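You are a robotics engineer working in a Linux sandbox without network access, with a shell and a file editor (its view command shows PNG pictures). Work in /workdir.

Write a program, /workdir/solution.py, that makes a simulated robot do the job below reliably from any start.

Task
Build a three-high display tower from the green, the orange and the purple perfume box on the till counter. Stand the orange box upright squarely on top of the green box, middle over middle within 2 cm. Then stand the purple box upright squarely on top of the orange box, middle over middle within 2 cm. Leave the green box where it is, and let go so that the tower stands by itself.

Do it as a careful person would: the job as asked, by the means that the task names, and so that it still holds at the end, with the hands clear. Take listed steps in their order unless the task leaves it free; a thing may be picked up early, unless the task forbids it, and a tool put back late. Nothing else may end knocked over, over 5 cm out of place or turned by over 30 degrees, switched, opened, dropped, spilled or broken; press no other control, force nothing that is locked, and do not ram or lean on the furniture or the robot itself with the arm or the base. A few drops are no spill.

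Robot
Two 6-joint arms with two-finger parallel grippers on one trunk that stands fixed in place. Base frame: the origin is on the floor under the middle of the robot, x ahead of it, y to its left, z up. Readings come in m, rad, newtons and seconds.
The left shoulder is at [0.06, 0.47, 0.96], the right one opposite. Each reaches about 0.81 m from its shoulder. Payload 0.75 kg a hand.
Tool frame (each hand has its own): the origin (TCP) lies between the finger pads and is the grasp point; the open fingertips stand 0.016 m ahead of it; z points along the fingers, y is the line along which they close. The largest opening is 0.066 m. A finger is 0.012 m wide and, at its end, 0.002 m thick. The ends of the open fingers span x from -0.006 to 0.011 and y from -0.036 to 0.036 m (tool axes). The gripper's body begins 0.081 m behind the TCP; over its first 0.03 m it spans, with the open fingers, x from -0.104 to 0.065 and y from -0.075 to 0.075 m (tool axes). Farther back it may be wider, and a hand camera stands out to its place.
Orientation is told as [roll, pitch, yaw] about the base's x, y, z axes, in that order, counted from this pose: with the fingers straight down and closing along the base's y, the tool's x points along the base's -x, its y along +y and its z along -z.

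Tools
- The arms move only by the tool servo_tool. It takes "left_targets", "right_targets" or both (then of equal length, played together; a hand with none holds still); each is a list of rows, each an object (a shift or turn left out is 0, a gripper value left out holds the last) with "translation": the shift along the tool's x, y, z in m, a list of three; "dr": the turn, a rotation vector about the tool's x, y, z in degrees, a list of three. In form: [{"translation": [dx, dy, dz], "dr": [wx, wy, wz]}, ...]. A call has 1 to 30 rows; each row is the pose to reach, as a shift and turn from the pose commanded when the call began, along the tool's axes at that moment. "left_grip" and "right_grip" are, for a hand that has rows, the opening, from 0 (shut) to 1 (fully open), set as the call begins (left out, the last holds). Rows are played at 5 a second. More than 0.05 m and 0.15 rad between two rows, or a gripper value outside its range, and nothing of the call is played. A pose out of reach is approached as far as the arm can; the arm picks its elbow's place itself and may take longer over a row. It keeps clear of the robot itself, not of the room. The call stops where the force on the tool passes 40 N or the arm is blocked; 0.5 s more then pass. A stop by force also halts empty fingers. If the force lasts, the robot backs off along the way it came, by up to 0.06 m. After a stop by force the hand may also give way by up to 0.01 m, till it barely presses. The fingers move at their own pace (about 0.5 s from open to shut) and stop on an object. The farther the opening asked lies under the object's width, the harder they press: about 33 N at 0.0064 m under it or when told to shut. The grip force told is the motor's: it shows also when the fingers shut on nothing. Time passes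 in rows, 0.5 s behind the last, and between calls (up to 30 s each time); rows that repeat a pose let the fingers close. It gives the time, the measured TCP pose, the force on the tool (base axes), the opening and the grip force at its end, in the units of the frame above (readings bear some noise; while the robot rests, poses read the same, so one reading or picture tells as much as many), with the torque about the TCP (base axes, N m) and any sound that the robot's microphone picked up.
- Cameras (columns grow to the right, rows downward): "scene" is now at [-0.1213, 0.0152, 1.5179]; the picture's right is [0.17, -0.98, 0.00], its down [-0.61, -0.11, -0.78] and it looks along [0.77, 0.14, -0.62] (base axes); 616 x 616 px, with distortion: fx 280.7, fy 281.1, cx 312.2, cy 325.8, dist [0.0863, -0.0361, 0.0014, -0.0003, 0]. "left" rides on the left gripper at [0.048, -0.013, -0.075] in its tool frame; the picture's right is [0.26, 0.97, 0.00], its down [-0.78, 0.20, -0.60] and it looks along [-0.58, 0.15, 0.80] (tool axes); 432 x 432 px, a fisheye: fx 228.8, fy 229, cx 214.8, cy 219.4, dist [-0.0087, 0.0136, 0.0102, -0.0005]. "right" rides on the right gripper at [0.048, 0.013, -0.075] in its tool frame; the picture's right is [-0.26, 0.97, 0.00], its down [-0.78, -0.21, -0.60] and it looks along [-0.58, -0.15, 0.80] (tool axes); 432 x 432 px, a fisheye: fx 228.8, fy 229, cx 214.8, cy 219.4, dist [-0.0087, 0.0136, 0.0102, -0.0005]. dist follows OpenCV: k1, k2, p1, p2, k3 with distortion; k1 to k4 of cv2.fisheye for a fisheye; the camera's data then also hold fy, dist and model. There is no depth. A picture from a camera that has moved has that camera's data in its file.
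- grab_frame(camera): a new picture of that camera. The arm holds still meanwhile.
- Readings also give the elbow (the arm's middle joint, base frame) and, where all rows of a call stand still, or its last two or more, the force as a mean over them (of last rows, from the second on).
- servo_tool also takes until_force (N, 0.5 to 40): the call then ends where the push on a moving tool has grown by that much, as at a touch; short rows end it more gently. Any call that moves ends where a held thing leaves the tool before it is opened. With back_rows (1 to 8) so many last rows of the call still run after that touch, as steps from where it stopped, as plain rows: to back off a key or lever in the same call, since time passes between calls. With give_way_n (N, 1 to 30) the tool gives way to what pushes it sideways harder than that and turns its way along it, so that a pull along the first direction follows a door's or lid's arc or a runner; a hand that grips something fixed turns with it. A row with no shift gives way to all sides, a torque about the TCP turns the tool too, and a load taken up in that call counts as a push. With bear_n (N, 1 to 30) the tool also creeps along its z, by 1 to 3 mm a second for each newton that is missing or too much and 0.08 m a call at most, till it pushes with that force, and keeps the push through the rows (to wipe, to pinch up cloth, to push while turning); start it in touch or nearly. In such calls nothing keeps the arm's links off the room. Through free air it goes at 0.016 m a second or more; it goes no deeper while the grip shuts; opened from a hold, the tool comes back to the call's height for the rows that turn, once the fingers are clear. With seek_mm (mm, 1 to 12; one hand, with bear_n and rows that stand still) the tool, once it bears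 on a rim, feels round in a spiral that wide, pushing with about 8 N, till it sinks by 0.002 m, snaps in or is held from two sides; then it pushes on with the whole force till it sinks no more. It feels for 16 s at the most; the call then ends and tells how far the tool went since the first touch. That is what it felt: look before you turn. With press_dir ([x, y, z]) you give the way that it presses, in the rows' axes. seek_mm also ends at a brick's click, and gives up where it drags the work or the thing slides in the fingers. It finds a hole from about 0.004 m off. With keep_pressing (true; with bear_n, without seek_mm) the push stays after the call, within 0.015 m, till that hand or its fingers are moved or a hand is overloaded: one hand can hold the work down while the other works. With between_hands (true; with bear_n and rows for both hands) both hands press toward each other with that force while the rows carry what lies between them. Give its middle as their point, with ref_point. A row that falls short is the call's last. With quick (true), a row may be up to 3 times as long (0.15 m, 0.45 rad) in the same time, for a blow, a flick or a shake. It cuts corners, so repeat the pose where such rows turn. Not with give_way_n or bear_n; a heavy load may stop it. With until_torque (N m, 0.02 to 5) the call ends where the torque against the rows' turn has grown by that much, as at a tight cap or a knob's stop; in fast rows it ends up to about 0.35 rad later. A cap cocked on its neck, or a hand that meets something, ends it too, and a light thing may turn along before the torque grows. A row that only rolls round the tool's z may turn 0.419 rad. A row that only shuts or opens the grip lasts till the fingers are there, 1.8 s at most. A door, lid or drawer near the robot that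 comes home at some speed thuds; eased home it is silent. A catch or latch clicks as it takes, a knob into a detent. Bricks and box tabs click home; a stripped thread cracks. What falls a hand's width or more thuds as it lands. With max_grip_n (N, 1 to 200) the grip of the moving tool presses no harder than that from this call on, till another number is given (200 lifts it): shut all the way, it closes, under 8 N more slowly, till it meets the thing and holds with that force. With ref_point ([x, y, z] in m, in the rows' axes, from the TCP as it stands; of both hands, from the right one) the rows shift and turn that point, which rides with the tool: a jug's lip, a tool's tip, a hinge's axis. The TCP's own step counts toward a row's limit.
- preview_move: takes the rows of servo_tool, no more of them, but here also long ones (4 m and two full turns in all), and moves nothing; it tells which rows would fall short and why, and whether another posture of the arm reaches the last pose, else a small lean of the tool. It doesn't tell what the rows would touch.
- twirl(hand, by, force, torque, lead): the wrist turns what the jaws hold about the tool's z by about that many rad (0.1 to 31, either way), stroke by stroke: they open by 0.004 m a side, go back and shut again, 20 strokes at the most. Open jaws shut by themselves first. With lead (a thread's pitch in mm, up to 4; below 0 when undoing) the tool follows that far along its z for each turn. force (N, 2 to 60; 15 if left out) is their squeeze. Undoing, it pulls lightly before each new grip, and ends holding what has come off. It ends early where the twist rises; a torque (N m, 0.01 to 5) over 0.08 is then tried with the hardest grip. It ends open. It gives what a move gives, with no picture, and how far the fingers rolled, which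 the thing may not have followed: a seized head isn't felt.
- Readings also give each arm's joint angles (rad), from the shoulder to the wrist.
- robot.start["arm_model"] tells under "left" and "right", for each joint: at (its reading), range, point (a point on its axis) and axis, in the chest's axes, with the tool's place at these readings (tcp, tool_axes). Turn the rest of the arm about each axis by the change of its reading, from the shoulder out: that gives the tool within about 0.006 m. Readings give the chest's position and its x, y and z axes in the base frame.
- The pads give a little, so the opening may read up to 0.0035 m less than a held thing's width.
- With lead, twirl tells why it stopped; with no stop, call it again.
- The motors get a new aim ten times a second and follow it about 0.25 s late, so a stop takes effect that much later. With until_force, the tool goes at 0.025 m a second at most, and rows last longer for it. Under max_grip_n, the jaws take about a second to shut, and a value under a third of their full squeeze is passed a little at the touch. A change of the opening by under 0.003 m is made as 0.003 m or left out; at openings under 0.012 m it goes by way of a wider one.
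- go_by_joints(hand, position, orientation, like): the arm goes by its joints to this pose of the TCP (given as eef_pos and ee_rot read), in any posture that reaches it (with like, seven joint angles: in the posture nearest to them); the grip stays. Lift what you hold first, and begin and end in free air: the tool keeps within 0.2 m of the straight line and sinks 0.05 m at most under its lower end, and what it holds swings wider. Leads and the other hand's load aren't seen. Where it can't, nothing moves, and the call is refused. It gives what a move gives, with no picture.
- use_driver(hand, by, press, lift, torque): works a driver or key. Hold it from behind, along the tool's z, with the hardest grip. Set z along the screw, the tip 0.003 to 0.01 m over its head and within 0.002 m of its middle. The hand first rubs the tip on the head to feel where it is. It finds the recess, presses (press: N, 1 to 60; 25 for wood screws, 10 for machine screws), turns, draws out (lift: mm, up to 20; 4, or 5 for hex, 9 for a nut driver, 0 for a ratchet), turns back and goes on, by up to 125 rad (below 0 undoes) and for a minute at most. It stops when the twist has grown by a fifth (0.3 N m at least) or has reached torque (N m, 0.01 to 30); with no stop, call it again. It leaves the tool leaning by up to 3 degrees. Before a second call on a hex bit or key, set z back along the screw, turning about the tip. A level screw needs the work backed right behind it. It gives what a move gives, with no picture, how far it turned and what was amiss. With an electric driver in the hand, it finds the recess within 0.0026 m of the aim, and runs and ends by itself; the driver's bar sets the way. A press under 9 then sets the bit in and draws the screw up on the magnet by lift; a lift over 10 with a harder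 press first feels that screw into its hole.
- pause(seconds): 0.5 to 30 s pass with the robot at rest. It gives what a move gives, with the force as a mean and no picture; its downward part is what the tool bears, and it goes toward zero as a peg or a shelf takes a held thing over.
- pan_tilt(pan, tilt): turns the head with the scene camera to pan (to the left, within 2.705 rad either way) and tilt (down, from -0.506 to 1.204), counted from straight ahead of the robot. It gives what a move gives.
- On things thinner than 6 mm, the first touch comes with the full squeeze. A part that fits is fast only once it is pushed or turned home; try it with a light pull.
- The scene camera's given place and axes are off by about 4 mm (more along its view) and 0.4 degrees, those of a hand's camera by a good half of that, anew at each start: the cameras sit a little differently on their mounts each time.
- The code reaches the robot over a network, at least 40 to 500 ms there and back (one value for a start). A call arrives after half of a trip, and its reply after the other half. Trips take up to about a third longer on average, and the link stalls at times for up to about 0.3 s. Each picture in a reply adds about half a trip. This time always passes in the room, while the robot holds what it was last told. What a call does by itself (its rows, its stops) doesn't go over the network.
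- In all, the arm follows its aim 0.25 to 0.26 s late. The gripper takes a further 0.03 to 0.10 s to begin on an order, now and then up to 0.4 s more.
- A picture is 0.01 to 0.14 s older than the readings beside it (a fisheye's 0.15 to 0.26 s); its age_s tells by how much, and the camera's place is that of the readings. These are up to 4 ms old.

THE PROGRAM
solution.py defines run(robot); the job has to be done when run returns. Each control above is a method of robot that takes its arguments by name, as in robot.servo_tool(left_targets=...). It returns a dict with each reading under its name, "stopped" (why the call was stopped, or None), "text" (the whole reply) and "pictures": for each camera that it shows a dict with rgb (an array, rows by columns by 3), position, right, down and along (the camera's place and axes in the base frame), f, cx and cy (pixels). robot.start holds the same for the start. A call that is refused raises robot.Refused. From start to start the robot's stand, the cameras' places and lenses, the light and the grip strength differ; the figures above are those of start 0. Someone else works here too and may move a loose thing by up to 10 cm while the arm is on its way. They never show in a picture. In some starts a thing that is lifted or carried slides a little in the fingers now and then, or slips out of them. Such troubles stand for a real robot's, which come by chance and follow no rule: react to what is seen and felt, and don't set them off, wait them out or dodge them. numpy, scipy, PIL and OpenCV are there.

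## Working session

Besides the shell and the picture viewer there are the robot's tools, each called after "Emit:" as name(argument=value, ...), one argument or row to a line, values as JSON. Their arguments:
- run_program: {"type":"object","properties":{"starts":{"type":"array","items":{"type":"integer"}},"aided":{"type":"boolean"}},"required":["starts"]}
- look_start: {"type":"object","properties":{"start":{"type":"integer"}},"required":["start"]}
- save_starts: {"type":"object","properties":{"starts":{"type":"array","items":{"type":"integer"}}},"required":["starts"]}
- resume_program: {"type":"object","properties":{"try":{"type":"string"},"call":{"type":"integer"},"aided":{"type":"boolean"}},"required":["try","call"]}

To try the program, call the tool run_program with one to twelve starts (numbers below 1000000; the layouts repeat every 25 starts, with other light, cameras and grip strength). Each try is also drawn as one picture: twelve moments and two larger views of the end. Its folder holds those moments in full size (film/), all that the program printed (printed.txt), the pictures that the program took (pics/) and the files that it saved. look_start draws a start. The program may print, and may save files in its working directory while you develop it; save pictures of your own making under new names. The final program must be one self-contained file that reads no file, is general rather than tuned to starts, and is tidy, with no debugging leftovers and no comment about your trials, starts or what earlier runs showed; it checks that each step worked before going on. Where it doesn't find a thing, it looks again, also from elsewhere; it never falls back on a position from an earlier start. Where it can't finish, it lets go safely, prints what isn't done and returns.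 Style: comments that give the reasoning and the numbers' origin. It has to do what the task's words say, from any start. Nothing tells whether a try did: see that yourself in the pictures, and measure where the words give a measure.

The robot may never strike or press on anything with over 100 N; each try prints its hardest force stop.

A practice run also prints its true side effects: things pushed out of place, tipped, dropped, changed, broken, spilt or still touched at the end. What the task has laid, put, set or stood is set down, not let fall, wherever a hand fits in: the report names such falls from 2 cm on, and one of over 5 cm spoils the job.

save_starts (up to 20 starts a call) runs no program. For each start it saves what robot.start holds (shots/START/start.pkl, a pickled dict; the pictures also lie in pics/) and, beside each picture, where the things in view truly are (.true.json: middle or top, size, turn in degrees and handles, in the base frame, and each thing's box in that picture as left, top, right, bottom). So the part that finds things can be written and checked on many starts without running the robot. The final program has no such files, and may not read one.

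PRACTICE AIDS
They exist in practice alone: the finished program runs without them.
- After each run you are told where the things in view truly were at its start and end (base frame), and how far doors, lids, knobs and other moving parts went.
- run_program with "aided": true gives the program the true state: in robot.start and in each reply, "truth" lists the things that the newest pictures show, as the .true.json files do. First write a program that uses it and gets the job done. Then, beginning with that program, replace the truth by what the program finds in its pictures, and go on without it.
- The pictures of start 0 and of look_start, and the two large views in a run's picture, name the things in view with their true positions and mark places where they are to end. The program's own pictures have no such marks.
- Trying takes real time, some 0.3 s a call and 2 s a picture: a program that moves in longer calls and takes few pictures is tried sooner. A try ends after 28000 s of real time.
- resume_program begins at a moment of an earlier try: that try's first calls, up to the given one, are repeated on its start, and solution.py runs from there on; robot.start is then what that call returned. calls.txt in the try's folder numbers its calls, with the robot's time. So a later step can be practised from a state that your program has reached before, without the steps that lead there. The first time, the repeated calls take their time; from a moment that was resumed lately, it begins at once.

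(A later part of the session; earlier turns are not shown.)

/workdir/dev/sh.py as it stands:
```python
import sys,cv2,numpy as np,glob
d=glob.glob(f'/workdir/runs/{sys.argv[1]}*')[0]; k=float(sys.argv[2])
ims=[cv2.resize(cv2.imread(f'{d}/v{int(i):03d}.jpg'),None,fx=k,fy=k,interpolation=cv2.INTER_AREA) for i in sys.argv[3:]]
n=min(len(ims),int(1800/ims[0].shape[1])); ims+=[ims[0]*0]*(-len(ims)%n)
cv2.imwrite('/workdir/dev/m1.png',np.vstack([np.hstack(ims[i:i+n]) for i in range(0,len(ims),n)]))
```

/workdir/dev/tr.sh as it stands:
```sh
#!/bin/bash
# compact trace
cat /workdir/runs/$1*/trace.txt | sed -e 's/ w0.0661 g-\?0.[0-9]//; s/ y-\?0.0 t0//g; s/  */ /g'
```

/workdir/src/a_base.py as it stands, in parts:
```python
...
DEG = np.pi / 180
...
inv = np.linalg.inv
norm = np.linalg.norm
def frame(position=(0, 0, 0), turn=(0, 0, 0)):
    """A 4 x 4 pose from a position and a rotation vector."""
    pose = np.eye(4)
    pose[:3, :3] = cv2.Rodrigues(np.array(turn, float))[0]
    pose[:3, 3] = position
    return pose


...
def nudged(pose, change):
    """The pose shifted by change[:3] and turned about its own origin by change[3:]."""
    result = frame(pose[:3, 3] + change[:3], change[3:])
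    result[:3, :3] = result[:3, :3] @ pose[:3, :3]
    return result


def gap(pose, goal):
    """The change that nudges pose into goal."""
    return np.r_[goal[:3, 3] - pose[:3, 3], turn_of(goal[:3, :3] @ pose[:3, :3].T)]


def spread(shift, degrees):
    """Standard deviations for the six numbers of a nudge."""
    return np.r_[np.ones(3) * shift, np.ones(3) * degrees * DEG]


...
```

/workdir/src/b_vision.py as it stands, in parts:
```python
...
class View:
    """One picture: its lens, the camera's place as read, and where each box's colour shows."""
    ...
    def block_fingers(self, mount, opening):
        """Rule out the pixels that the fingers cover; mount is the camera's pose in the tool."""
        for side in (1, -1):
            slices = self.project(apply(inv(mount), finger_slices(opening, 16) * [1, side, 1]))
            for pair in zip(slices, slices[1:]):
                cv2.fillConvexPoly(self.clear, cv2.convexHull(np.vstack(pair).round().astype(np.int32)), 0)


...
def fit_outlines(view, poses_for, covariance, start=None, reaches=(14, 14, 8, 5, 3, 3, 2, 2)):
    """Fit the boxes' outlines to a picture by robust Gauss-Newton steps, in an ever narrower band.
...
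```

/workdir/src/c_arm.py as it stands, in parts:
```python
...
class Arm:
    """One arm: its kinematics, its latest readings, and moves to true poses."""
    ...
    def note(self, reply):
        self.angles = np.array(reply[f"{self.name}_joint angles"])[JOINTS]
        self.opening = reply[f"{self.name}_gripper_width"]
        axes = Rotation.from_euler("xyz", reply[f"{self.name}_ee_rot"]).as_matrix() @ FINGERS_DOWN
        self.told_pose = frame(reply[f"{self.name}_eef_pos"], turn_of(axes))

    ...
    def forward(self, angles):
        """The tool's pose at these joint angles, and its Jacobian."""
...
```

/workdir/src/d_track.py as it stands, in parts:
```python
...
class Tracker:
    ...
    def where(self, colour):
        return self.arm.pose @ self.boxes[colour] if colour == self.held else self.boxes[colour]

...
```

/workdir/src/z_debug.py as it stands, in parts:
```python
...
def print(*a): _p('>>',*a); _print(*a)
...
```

```bash
cd /workdir && dev/tr.sh 007_start1 | grep -v '^ move' 
```

```text
 truth (500,-80,947) (540,60,962) (500,200,947)
survey 1 g[552.6 68.1 962.5 | 0.0 0.0 3.0] o[513.5 -76.2 947.5 | 0.0 0.0 -1.7] p[509.4 208.0 947.5 | 0.0 0.0 1.1]
plan ('left', 'orange', 20, 0.028, -6, None, 0, -1, False)
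look 2 err [7.5 -3.0 10.5 | 1.6 -3.2 -0.7] g123/144 o169/169 p54/54 
plan ('left', 'orange', 20, 0.028, -6, None, 0, -1, False)
look 3 err [5.0 -11.7 10.2 | 1.6 -3.2 -1.0] g82/86 o132/136 p14/14 
look 4 err [5.0 -8.5 8.0 | 2.3 -3.4 -1.3] g55/55 o109/112 p0/0 
 call left 0 t20.3 F10 w0.0427 g17.5 
 truth (500,-80,957 y-1.0 t0) (540,60,962) (500,200,947)
look 5 err [4.9 -8.4 7.9 | 2.3 -3.4 -1.3] g59/59 o74/77 p0/0 pads[-6 -1 1] dip20.2
 truth (440,6,962 y-5.0 t2) (540,60,962) (500,200,947)
look 6 err [6.7 -12.3 7.3 | 2.1 -3.5 -2.1] g26/27 o74/77 p44/44 pads[-5 -2 2] dip21.2
 truth (445,9,1103 y1.0 t1) (540,60,962) (500,200,947)
look 7 err [5.5 -7.4 8.8 | 2.6 -3.6 -1.0] g35/35 o76/77 p65/66 rel[-97.0 -53.4 29.9 | -0.5 -0.3 1.3] pads[-5 -2 2] dip21.4
 truth (540,63,1088 y0.0 t2) (540,60,962) (500,200,947)
look 8 err [5.5 -7.4 8.8 | 2.6 -3.6 -1.0] g0/25 o80/80 p0/0 rel[-1.6 2.6 15.8 | -0.7 -2.8 -0.8] pads[-5 -2 5] dip23.2
 truth (540,63,1088 y1.0 t1) (540,60,962) (500,200,947)
look 9 err [5.5 -7.4 8.8 | 2.6 -3.6 -1.0] g0/24 o80/80 p0/0 rel[-2.5 1.5 16.8 | -1.7 -1.1 -0.2] pads[-5 -2 5] dip23.3
 lower 15 mrad sunk 8.6 lead -8 t34.3 F18 w0.0416 g18.4 
 lower 8 mrad sunk 0.2 lead -2 t35.3 F18 w0.0416 g18.6 
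 truth (544,61,1073 y1.0 t1) (540,60,963) (500,200,947)
look 10 err [5.1 -6.8 8.8 | 2.8 -3.5 -1.2] g18/21 o79/80 p0/0 rel[2.0 1.4 1.4 | 0.3 -0.3 0.0] pads[-5 -1 4] dip23.3
 call left 1 t38.0 F4 w0.0658 g0.0 
 truth (543,62,1072 y1.0 t0) (540,60,962) (500,200,947)
survey 11 g[554.6 68.7 962.5 | 0.0 0.0 3.5] o[556.9 70.6 1072.5 | 0.0 0.0 1.3] p[509.4 208.0 947.5 | 0.0 0.0 1.0]
plan ('left', 'purple', 20, 0.028, 0, None, 0, 1, False)
look 12 err [8.0 -8.0 10.6 | 2.5 -2.5 -0.3] g74/95 o5/5 p163/163 
plan ('left', 'purple', 25, 0.028, 0, None, 0, 1, False)
look 13 err [3.6 -16.6 6.6 | 2.3 -2.0 -0.5] g71/80 o0/0 p127/136 
look 14 err [5.3 -12.4 6.2 | 2.8 -1.9 -1.6] g59/59 o0/0 p114/115 
 call left 0 t63.8 F12 w0.0416 g17.8 
 truth (543,62,1072 y1.0 t0) (540,60,962) (501,200,949)
look 15 err [5.4 -11.9 5.6 | 3.1 -1.9 -1.5] g75/76 o0/0 p84/86 pads[-8 -1 24] dip23.4
 truth (543,62,1072 y1.0 t0) (540,60,962) (450,122,948 y1.0 t1)
look 16 err [7.2 -12.1 9.2 | 2.3 -2.2 -2.1] g58/58 o0/0 p82/86 pads[-8 -1 24] dip23.0
 call left None t70.7 F1 w0.0 g0.0 stopped in row 7 (left hand): the held thing left the tool; the commanded pose is now the measured one 
>> Starting over, as the left arm was stopped: stopped in row 7 (left hand): the held thing left the tool; the commanded pose is now the measured one.
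 call left 1 t73.3 F5 w0.0658 g0.0 
 truth (543,62,1072 y1.0 t0) (540,60,962) (452,120,947 y1.0 t0)
survey 17 g[554.9 68.3 962.5 | 0.0 0.0 3.3] o[556.9 70.5 1072.5 | 0.0 0.0 1.4] p[461.6 127.3 947.5 | 0.0 0.0 1.5]
plan ('left', 'purple', 25, 0.028, 0, None, 0, 1, False)
look 18 err [9.6 -13.0 12.4 | 1.9 -2.5 0.8] g80/88 o50/59 p163/163 
plan ('left', 'purple', 25, 0.028, 0, None, 0, 1, False)
look 19 err [4.1 -18.3 8.8 | 1.8 -2.4 0.1] g61/78 o38/47 p128/136 
look 20 err [6.2 -12.7 7.0 | 2.4 -2.3 -1.4] g36/37 o22/23 p111/115 
 call left 0 t99.5 F9 w0.0416 g18.5 
 truth (543,62,1072 y1.0 t0) (540,60,962) (451,122,968 y1.0 t2)
look 21 err [6.5 -12.7 7.7 | 2.2 -2.3 -1.3] g49/56 o0/0 p83/83 pads[-7 -2 1] dip24.8
 truth (543,62,1072 y1.0 t0) (540,60,962) (449,120,968 y1.0 t0)
look 22 err [5.9 -12.0 8.4 | 2.3 -2.3 -0.7] g64/81 o0/0 p78/78 pads[-7 -2 2] dip24.8
 truth (543,62,1072 y1.0 t0) (540,60,962) (448,128,1192 y3.0 t1)
look 23 err [7.3 -3.1 12.5 | 2.5 -2.7 1.5] g0/0 o118/118 p79/81 rel[-98.6 62.9 26.8 | 0.7 -0.0 2.2] pads[-7 -2 2] dip24.7
 truth (543,62,1072 y1.0 t0) (540,60,962) (539,73,1180 y2.0 t3)
look 24 err [8.9 1.0 9.5 | 2.7 -2.8 1.3] g0/0 o29/44 p85/85 rel[-3.1 11.4 13.5 | -1.0 -3.3 0.6] pads[-7 -2 9] dip26.5
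 truth (543,62,1072 y1.0 t0) (540,60,962) (540,65,1174 y1.0 t1)
look 25 err [8.8 1.5 8.6 | 2.7 -2.8 1.2] g0/0 o22/22 p84/85 rel[-3.1 3.1 7.7 | -1.0 -0.6 -0.6] pads[-6 -1 9] dip26.5
 lower 13 mrad sunk 3.5 lead -4 t111.6 F4 w0.0416 g18.5 
 truth (543,62,1072 y1.0 t0) (540,60,962) (542,64,1170 y1.0 t0)
look 26 err [8.4 1.0 8.5 | 2.6 -2.9 1.3] g0/0 o18/18 p85/85 rel[-1.4 2.1 3.8 | -0.7 -0.9 -0.2] pads[-7 -2 9] dip27.0
 call left 1 t114.3 F11 w0.0655 g0.2 
 truth (543,62,1072) (540,60,962) (542,64,1167 y1.0 t0)
survey 27 g[552.1 68.6 962.5 | 0.0 0.0 3.6] o[545.5 69.2 1072.5 | 0.0 0.0 1.7] p[559.7 73.0 1167.5 | 0.0 0.0 1.6]
plan ('left', 'purple', 25, 0.028, 0, None, 0, 1, False)
look 28 err [3.5 11.2 12.3 | 3.1 -0.4 -1.4] g0/2 o42/59 p105/108 
plan ('left', 'purple', 20, 0.028, 0, None, 0, 1, False)
look 29 err [3.5 11.2 12.3 | 3.1 -0.4 -1.4] g0/0 o0/62 p0/114 
>> Starting over, as the hand camera does not show the purple box where it should be.
survey 30 g[553.2 68.5 962.5 | 0.0 0.0 3.5] o[552.4 69.8 1072.5 | 0.0 0.0 1.0] p[559.6 73.0 1167.5 | 0.0 0.0 1.6]
>> The tower stands.
```

```bash
cd /workdir && python3 - <<'E'
import cv2,numpy as np
ims=[]
for d,n in (('007_start0',21),('007_start2',21),('007_start1',27)):
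    im=cv2.imread(f'runs/{d}/v{n:03d}.jpg')
    ims.append(cv2.resize(im[230:600,300:560],None,fx=2,fy=2,interpolation=cv2.INTER_CUBIC))
cv2.imwrite('dev/m2.png',np.hstack(ims))
E
python3 dev/sh.py 007_start1 0.6 28 29 8
```

```text
(no output)
```

View /workdir/dev/m2.png

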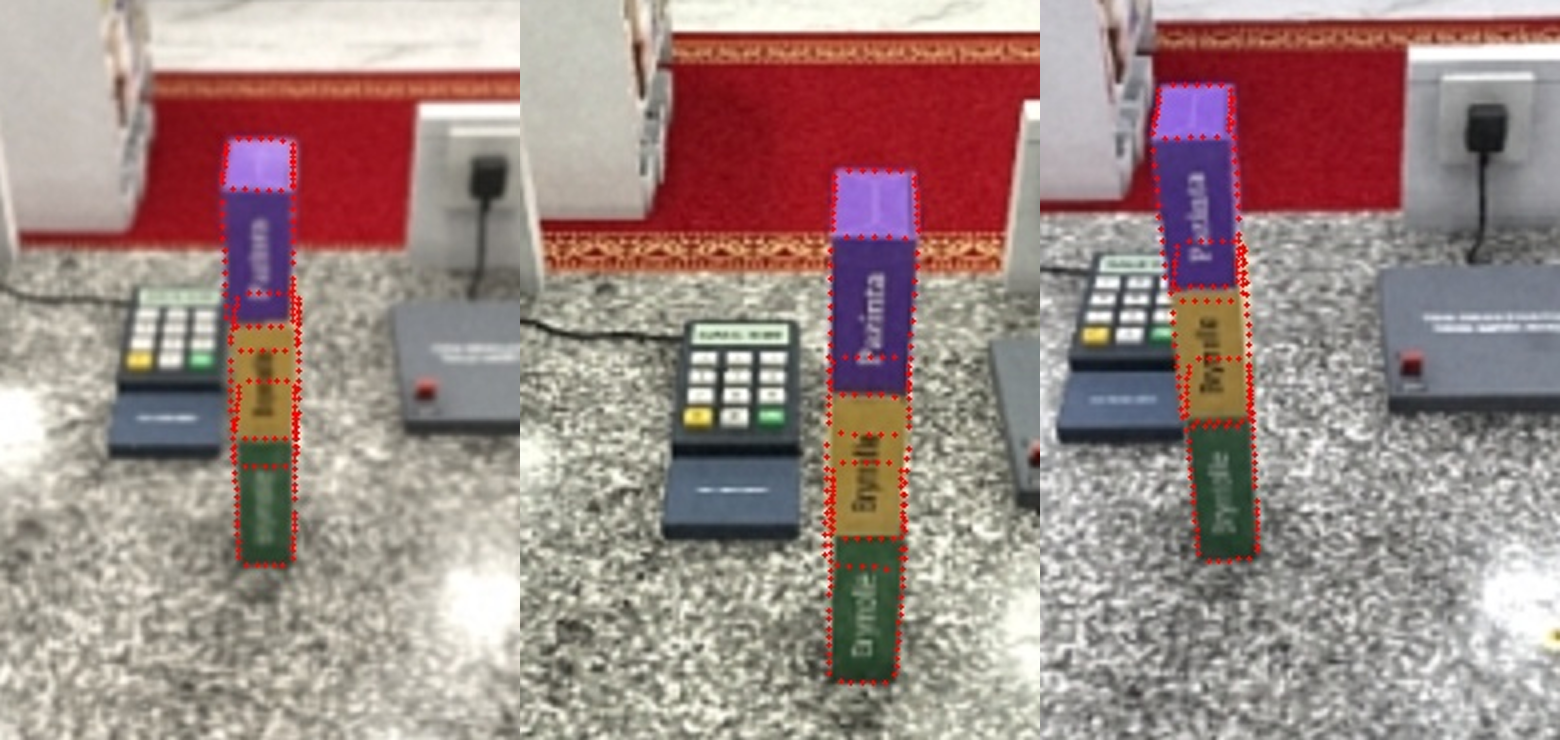

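View /workdir/dev/m1.png

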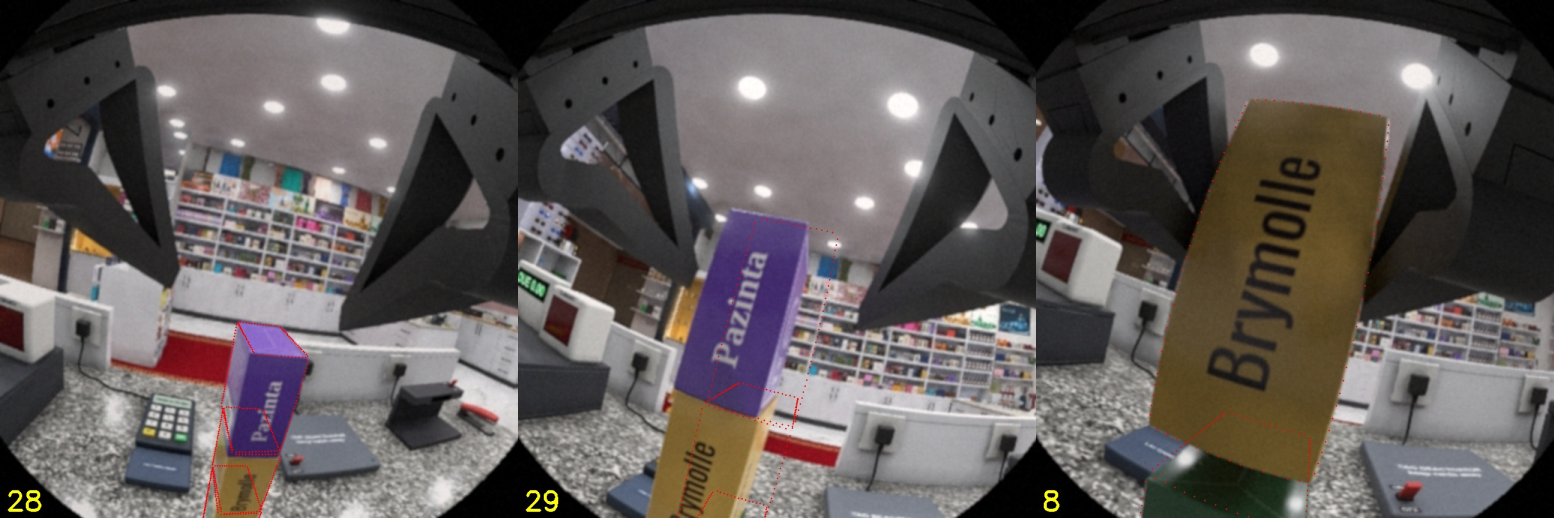

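```bash
cd /workdir && cat dev/util.py && cat > dev/t5.py <<'E'
import sys,re,pickle,glob
exec(open('/workdir/dev/util.py').read())
from scipy.optimize import least_squares
class R: pass
for name in sys.argv[1:]:
    d=glob.glob(f'/workdir/runs/{name}')[0]
    start,log=pickle.load(open(d+'/log.pkl','rb'))
    errs=[np.array([float(x) for x in re.findall(r'-?\d+\.\d',l.split('[')[1].split(']')[0])])*np.r_[[1e-3]*3,[DEG]*3] for l in open(d+'/trace.txt') if l.startswith('look')]
    r=R(); r.start=start
    arms={n:Arm(r,n) for n in('left','right')}
    data={'left':[],'right':[]}; i=0; prev={n:arms[n].angles for n in arms}; way={n:np.zeros(6) for n in arms}
    for n,k,rep in log:
        if n in('servo_tool','go_by_joints'):
            for a in arms.values():
                a.note(rep); dq=a.angles-prev[a.name]; way[a.name]=np.where(abs(dq)>.004,np.sign(dq),way[a.name]); prev[a.name]=a.angles
        if n=='grab_frame' and k['camera']!='scene':
            a=arms[k['camera']]; e=errs[i]; i+=1
            v=View(rep['pictures'][a.name]); mount=inv(a.told_pose)@v.pose; v.block_fingers(mount,a.opening)
            T=[t for t in rep['truth'] if 'perf' in t['name']]
            if len(T)<3: continue
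            B={c:frame(t['centre'],(0,0,(t.get('yaw') or 0)*DEG)) for c,t in zip(('orange','green','purple'),T)}
            hand=nudged(a.forward(a.angles)[0],e)
            if a.opening<.05: B={c:p for c,p in B.items() if norm(p[:3,3]-hand[:3,3])>.04}
            pf=lambda ch:{c:inv(nudged(hand,ch)@mount)@p for c,p in B.items()}
            f=fit_outlines(v,pf,np.diag(spread(.02,4)**2),reaches=(30,20,14,8,5,3,3,2,2))
            if sum(f.matched.values())<50: continue
            data[a.name].append((a.angles,nudged(hand,f.change),f.covariance,way[a.name].copy(),a.opening<.05,i))
    for n,D in data.items():
        if len(D)<4: continue
        a=arms[n]
        def res(x,model):
            out=[]
            for q,H,C,w,ld,i in D:
                if model=='cart': P=nudged(a.forward(q)[0],x[:6])
                elif model=='joint': P=a.forward(q+x[:6])[0]
                elif model=='tool': P=a.forward(q)[0]@frame(x[:3],x[3:6])
                elif model=='j+t': P=a.forward(q+x[:6])[0]@frame(x[6:9],x[9:12])
                elif model=='j+t+b': P=a.forward(q+x[:6]+w*x[12:])[0]@frame(x[6:9],x[9:12])
                out.append(np.linalg.cholesky(inv(C+np.diag(spread(.0005,.1)**2))).T@gap(H,P))
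            return np.r_[np.concatenate(out),x[:6]/.05,x[6:9]/.003,x[9:12]/.005,x[12:]/.01]
        print(name,n,len(D))
        for m in('cart','tool','joint','j+t','j+t+b'):
            s=least_squares(res,np.zeros(18),args=(m,))
            print('  ',m,'chi2/look %.1f'%(2*s.cost/len(D)),np.round(s.x[:6]*1e3),np.round(s.x[6:]*1e3) if '+' in m else '')
E
python3 dev/t5.py 007_start0 007_start1 007_start2
```

```text
import sys,glob,pickle,json,time
exec(''.join(open(f).read() for f in sorted(glob.glob('/workdir/src/[a-y]_*.py'))))
def fmt(d): return '['+' '.join(f'{v*1e3:5.1f}' for v in d[:3])+' |'+' '.join(f'{np.degrees(v):5.1f}' for v in d[3:])+']'
def draw(view, poses, k=2, flip=True):
    im = np.ascontiguousarray(view.lens['rgb'][:, :, ::-1]).copy()
    im = cv2.resize(im, None, fx=k, fy=k, interpolation=cv2.INTER_CUBIC)
    for c, T in poses.items():
        P, D = outline(c, T, 0.002 if view.fisheye else .006)
        for u, v in view.project(apply(T, P)):
            cv2.circle(im, (int(round((u + .5) * k - .5)), int(round((v + .5) * k - .5))), 1 if k>1 else 0, (0, 0, 255), -1)
    return np.ascontiguousarray(im[::-1, ::-1]) if flip and view.fisheye else im
def sheet(ims,n,f='/workdir/dev/m1.png'):
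    ims=list(ims)+[ims[0]*0]*(-len(ims)%n)
    cv2.imwrite(f,np.vstack([np.hstack(ims[i:i+n]) for i in range(0,len(ims),n)]))
007_start0 left 6
   cart chi2/look 30.4 [ -4.  -6.   0.  51. -22. -11.] 
   tool chi2/look 37.5 [  1.  -6.  -4.  -3. -20.  51.] 
   joint chi2/look 25.7 [ 12.  10.  -5. -19.  13. -34.] 
   j+t chi2/look 7.8 [  3.   3.  -9. -24.   6. -41.] [  6.  -3.  -3. -10.   4.   0.   0.   0.   0.   0.   0.   0.]
   j+t+b chi2/look 5.2 [  7.  15. -22. -23.  10. -41.] [ 5.  1. -4. -8.  5.  0. -2. -1. -2. -8. -2. -4.]
007_start0 right 6
   cart chi2/look 130.4 [ -7.   9.   5. -42. -21.  29.] 
   tool chi2/look 125.4 [ -2.   9.  -9. -15. -19. -48.] 
   joint chi2/look 121.7 [ 20.  -1.  -3. -20.   5. -35.] 
   j+t chi2/look 106.7 [ 18.  27. -29. -22.   3. -31.] [-4. -5. -6.  7.  3. -0.  0.  0.  0.  0.  0.  0.]
   j+t+b chi2/look 60.8 [ 31.  36.  -3. -52.  30.  23.] [-13.  -4.  -7.  15.  13.   0.  12.   3.   4.  10.  26.   7.]
007_start1 left 19
   cart chi2/look 210.8 [ -6. -15.   7.  46. -51. -34.] 
   tool chi2/look 232.3 [ -3. -15.  -9.  11. -48.  56.] 
   joint chi2/look 97.6 [ 28.  10. -12. -62.   4. -12.] 
   j+t chi2/look 80.4 [ 15.   3.  -2. -63.  -1. -12.] [ 1. -7. -3. -4.  2.  0.  0.  0.  0.  0.  0.  0.]
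   j+t+b chi2/look 76.5 [ 15.   4.  -3. -62.  -0. -13.] [ 1. -7. -3. -5.  2.  0. -0. -0. -1. -0.  2.  2.]
007_start2 right 11
   cart chi2/look 67.2 [ -4.   1.   5. -68. -18.  31.] 
   tool chi2/look 61.9 [ -3.   2.  -6.   4. -14. -75.] 
   joint chi2/look 55.1 [ 11.  -4.  -2. -14.  15. -70.] 
   j+t chi2/look 51.1 [  4.   1. -10. -12.   8. -75.] [ 1. -1. -3.  4. -0. -1.  0.  0.  0.  0.  0.  0.]
   j+t+b chi2/look 46.9 [  6.   2.  -8. -12.   8. -71.] [ 0. -1. -3.  6.  0. -1.  1. -1.  0.  3.  3.  0.]
```

```bash
cd /workdir && python3 - <<'E'
s=open('dev/t5.py').read()
s=s.replace("""B={c:frame(t['centre'],(0,0,(t.get('yaw') or 0)*DEG)) for c,t in zip(('orange','green','purple'),T)}""","""g=[t for t in T if t['size'][2]>.11][0]; rest=[t for t in T if t is not g]
            rest.sort(key=lambda t:(abs(t['centre'][2]-1.072)>.003, t['centre'][1]))
            B={c:frame(np.array(t['centre'])+[0,0,.0005],(0,0,(t.get('yaw') or 0)*DEG)) for c,t in zip(('green','orange','purple'),[g]+rest)}""")
s=s.replace("""if '+' in m else '')""","""if '+' in m else '')
            if m=='cart': xc=s.x
            if m=='j+t':
                for q,H,C,w,ld,i in D: print('      ',i,np.round(H[:3,3],2),fmt(gap(H,nudged(a.forward(q)[0],xc[:6]))),fmt(gap(H,a.forward(q+s.x[:6])[0]@frame(s.x[6:9],s.x[9:12]))),'sd',np.round(np.sqrt(np.diag(C))[:3]*1e3,1))""")
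s=s.replace("('cart','tool','joint','j+t','j+t+b')","('cart','joint','j+t')")
open('dev/t5.py','w').write(s)
E
python3 dev/t5.py 007_start0 007_start1 007_start2
```

```text
007_start0 left 6
   cart chi2/look 30.3 [ -4.  -6.   1.  51. -22. -11.] 
   joint chi2/look 25.3 [ 12.   9.  -5. -19.  13. -35.] 
   j+t chi2/look 7.6 [  3.   2.  -9. -24.   6. -41.] [  6.  -3.  -3. -10.   4.   0.   0.   0.   0.   0.   0.   0.]
       10 [0.36 0.15 1.06] [ -0.0  -2.2  -3.2 |  0.1  -0.8   0.4] [ -0.0   0.2  -1.3 | -0.1  -0.6  -0.2] sd [1.1 0.8 0.9]
       11 [0.43 0.15 0.97] [ -0.4   1.7  -0.3 |  0.5  -0.6   0.2] [ -0.2   0.1  -0.9 |  0.2  -0.4   0.1] sd [0.3 0.2 0.4]
       12 [0.49 0.15 0.96] [ -0.5   1.1   1.6 |  0.0  -0.1  -0.0] [ -0.1  -0.2   1.0 | -0.1   0.1  -0.2] sd [0.1 0.1 0.1]
       13 [0.49 0.15 0.98] [  5.3  -1.6   0.9 |  0.3   0.4  -0.4] [  5.7  -2.8   0.5 |  0.2   0.5  -0.5] sd [17.1 12.3  7.3]
       14 [0.44 0.07 0.99] [  5.4   1.5  -0.0 |  0.7   1.0  -1.1] [  5.2   1.1   0.1 |  0.4   1.1  -1.1] sd [3.2 2.7 2.8]
       15 [0.44 0.08 1.21] [ -1.7  -6.4  -2.1 |  0.3  -0.9   0.0] [ -2.3  -2.4  -1.7 |  0.2  -0.8   0.9] sd [1.5 1.3 2.4]
007_start0 right 6
   cart chi2/look 129.3 [ -7.   9.   5. -41. -21.  29.] 
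   joint chi2/look 120.4 [ 20.  -2.  -3. -20.   4. -35.] 
   j+t chi2/look 105.2 [ 18.  25. -29. -22.   2. -32.] [-4. -5. -6.  8.  3. -0.  0.  0.  0.  0.  0.  0.]
       1 [ 0.36 -0.11  1.07] [ -3.9  -0.9  -2.4 | -0.4  -0.3  -0.1] [ -1.2  -2.7   1.3 | -0.1  -0.1   0.2] sd [1.  1.  0.9]
       2 [ 0.42 -0.12  0.96] [ -0.8  -1.3   1.3 | -0.1  -0.5  -0.4] [ -0.8  -0.5   1.3 |  0.1  -0.1  -0.2] sd [0.3 0.2 0.5]
       3 [ 0.49 -0.13  0.96] [ -1.8  -1.0   0.8 | -0.1  -0.5  -0.6] [ -1.1  -0.2   0.1 | -0.0  -0.1  -0.5] sd [0.1 0.1 0.1]
       4 [ 0.49 -0.13  0.98] [  2.9   1.6   0.2 | -0.0  -0.3  -0.4] [  3.5   2.3  -0.4 |  0.0   0.2  -0.3] sd [17.1 11.9  7.8]
       5 [ 0.41 -0.05  0.99] [ 26.0   0.5  -9.1 |  0.2  -1.0   4.5] [ 24.1   0.1  -9.6 |  0.4  -0.7   4.5] sd [1.5 0.7 3.3]
       6 [ 0.42 -0.05  1.12] [ 20.6   2.7 -17.7 |  3.3  -1.8   0.0] [ 18.7   1.2 -16.8 |  3.4  -1.6  -0.4] sd [2.4 2.5 2.7]
007_start1 left 19
   cart chi2/look 210.7 [ -6. -15.   8.  46. -51. -34.] 
   joint chi2/look 97.9 [ 28.  10. -12. -62.   4. -13.] 
   j+t chi2/look 80.3 [ 15.   3.  -2. -62.  -1. -12.] [ 1. -7. -4. -4.  2.  0.  0.  0.  0.  0.  0.  0.]
       1 [ 0.38 -0.07  1.06] [  0.1  -8.2  -2.6 |  1.2   0.2  -0.4] [  0.0  -2.6  -1.3 |  0.3  -0.3   0.7] sd [0.8 0.5 0.6]
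       2 [ 0.42 -0.08  0.96] [  4.8  -0.3  -2.6 |  1.1   0.1   0.9] [  1.5   0.0  -1.5 |  0.4  -0.2   0.8] sd [0.4 0.2 0.5]
       3 [ 0.49 -0.08  0.95] [  2.9  -1.2  -0.2 |  0.4   0.3   0.4] [ -0.0  -0.0   0.8 |  0.1   0.1   0.8] sd [0.1 0.1 0.1]
       4 [ 0.51 -0.08  0.95] [ -9.6  -7.2   2.5 |  0.2   0.3  -0.8] [-12.7  -5.8   3.5 | -0.1   0.0  -0.4] sd [16.5 13.1  5.5]
       5 [0.44 0.01 0.96] [ -8.1  -0.6   3.5 |  0.3   1.0   0.3] [-10.6  -2.7   3.9 | -0.3   1.1  -0.5] sd [13.5  3.3  4.8]
       6 [0.44 0.01 1.11] [ -1.3  -6.1  -3.9 |  1.0   0.1   0.4] [ -1.4  -3.5  -1.7 |  0.5  -0.2   1.2] sd [4.3 2.  2.2]
       10 [0.37 0.19 1.07] [ -5.0  -2.8  -3.3 | -0.1  -0.6   0.3] [ -0.4   0.4  -2.1 | -0.3  -0.5   0.1] sd [0.9 0.8 0.7]
       11 [0.42 0.19 0.96] [ -2.0   4.4   0.6 |  0.3  -1.5   1.9] [ -1.0   0.9  -0.9 |  0.0  -0.5   0.4] sd [0.4 0.2 0.7]
       12 [0.49 0.2  0.95] [ -2.8   5.0   1.6 | -0.3  -1.2   1.6] [ -1.3   1.2  -0.5 | -0.2   0.0   0.2] sd [0.1 0.1 0.1]
       13 [0.49 0.2  0.97] [ -4.0   7.7   3.5 | -0.8  -1.0   0.6] [ -2.9   4.2   1.9 | -0.6   0.1  -0.6] sd [17.2 11.1  8. ]
       14 [0.42 0.12 0.99] [ 19.7   3.5 -13.7 | -0.4  -3.7  -2.9] [ 20.5   0.2 -13.6 | -0.8  -3.0  -4.0] sd [8.1 7.8 5.6]
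       15 [0.32 0.12 1.07] [ -5.4  -2.6  -5.1 |  1.1  -0.6   0.1] [ -1.4  -0.5  -2.9 |  0.2  -0.8  -0.1] sd [0.8 0.8 0.7]
       16 [0.37 0.11 0.96] [ -1.2   5.9   0.2 |  0.9   0.6  -0.9] [ -0.4   2.7   0.1 |  0.1   1.2  -2.3] sd [0.4 0.2 0.3]
       17 [0.45 0.12 0.95] [ -2.4   4.3   0.8 |  0.4  -0.5   1.8] [ -1.2   1.0   0.3 |  0.0   0.3   0.6] sd [0.1 0.1 0.1]
       18 [0.42 0.12 0.98] [ 19.9   3.1 -13.8 | -0.7  -4.1  -2.5] [ 20.9   0.0 -13.8 | -1.1  -3.4  -3.6] sd [7.5 7.1 4.8]
       19 [0.43 0.11 0.98] [  8.3  11.2  -7.1 | -0.6  -3.3  -5.4] [  9.7   8.4  -7.0 | -1.0  -2.7  -6.5] sd [4.5 2.4 4.4]
       20 [0.43 0.12 1.2 ] [  3.3  -4.3 -10.1 | -2.2  -0.6  -1.0] [  5.6   0.4  -8.2 | -2.3  -0.7   0.3] sd [1.5 1.4 1.5]
       24 [0.43 0.11 1.28] [  0.1 -20.4  -2.5 | -0.6  -2.1   0.6] [  2.0  -8.9  -4.9 | -0.7  -1.9   3.2] sd [1.7 2.3 1.3]
       25 [0.47 0.04 1.18] [  0.2  -4.3  -1.4 |  0.5  -0.0  -1.0] [  0.0  -0.4   0.7 |  0.2  -0.1   0.5] sd [0.4 0.4 0.6]
007_start2 right 11
   cart chi2/look 67.2 [ -4.   1.   6. -68. -18.  31.] 
   joint chi2/look 55.1 [ 11.  -4.  -2. -13.  15. -71.] 
   j+t chi2/look 51.0 [  4.   1. -10. -12.   8. -75.] [ 1. -1. -3.  4. -0. -1.  0.  0.  0.  0.  0.  0.]
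       1 [ 0.27 -0.18  1.07] [ -2.3  -1.1  -3.0 | -0.1  -0.6   0.0] [ -1.4  -1.5  -2.6 |  0.2  -0.3   0.6] sd [1.  0.6 0.8]
       2 [ 0.33 -0.18  0.96] [ -0.3  -3.0   0.4 |  0.0  -0.3  -0.4] [  0.7  -1.0  -0.0 |  0.1  -0.1  -0.2] sd [0.4 0.2 0.6]
       3 [ 0.4  -0.18  0.95] [ -2.1  -2.5   0.7 |  0.2   0.0  -0.1] [ -0.5  -0.6   0.4 |  0.1   0.1   0.1] sd [0.1 0.1 0.1]
       4 [ 0.39 -0.18  0.97] [ -0.3  -0.6   1.8 |  0.5   0.4   0.1] [  1.1   1.0   1.6 |  0.4   0.4   0.2] sd [17.  11.3  8.2]
       5 [ 0.34 -0.1   0.97] [  2.7  -2.4   0.3 |  0.1   0.5   0.8] [  3.2  -1.0   0.0 |  0.1   0.7   0.9] sd [3.3 0.5 2.5]
       6 [ 0.32 -0.11  1.14] [ 19.1  -0.3 -16.9 |  1.5  -2.4   5.0] [ 19.3  -1.3 -16.9 |  1.5  -2.4   4.8] sd [1.8 1.5 1.6]
       10 [0.27 0.07 1.06] [ -1.8   3.6  -3.2 | -0.8   0.0  -0.6] [ -1.7   1.4  -3.1 | -0.3  -0.6  -0.2] sd [0.9 1.4 0.8]
       11 [0.32 0.1  0.96] [  1.6   1.2  -0.9 | -0.3   0.0  -0.3] [  1.0   0.2  -1.0 | -0.1  -0.1  -0.4] sd [0.4 0.2 0.5]
       12 [0.39 0.1  0.95] [  0.5   1.3   0.3 | -0.3   0.3  -0.6] [ -0.1   0.1   0.2 | -0.2   0.1  -0.8] sd [0.1 0.1 0.1]
       13 [0.39 0.1  0.96] [  2.5  -1.7   0.4 | -0.2   0.5  -0.1] [  1.9  -3.0   0.2 | -0.2   0.3  -0.3] sd [16.6 12.8  7. ]
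       15 [0.33 0.01 1.2 ] [  7.3   4.3   3.5 | -0.0  -1.8  -2.8] [  6.5   1.1   2.7 |  0.0  -1.6  -3.2] sd [12.1  5.1 18.7]
```

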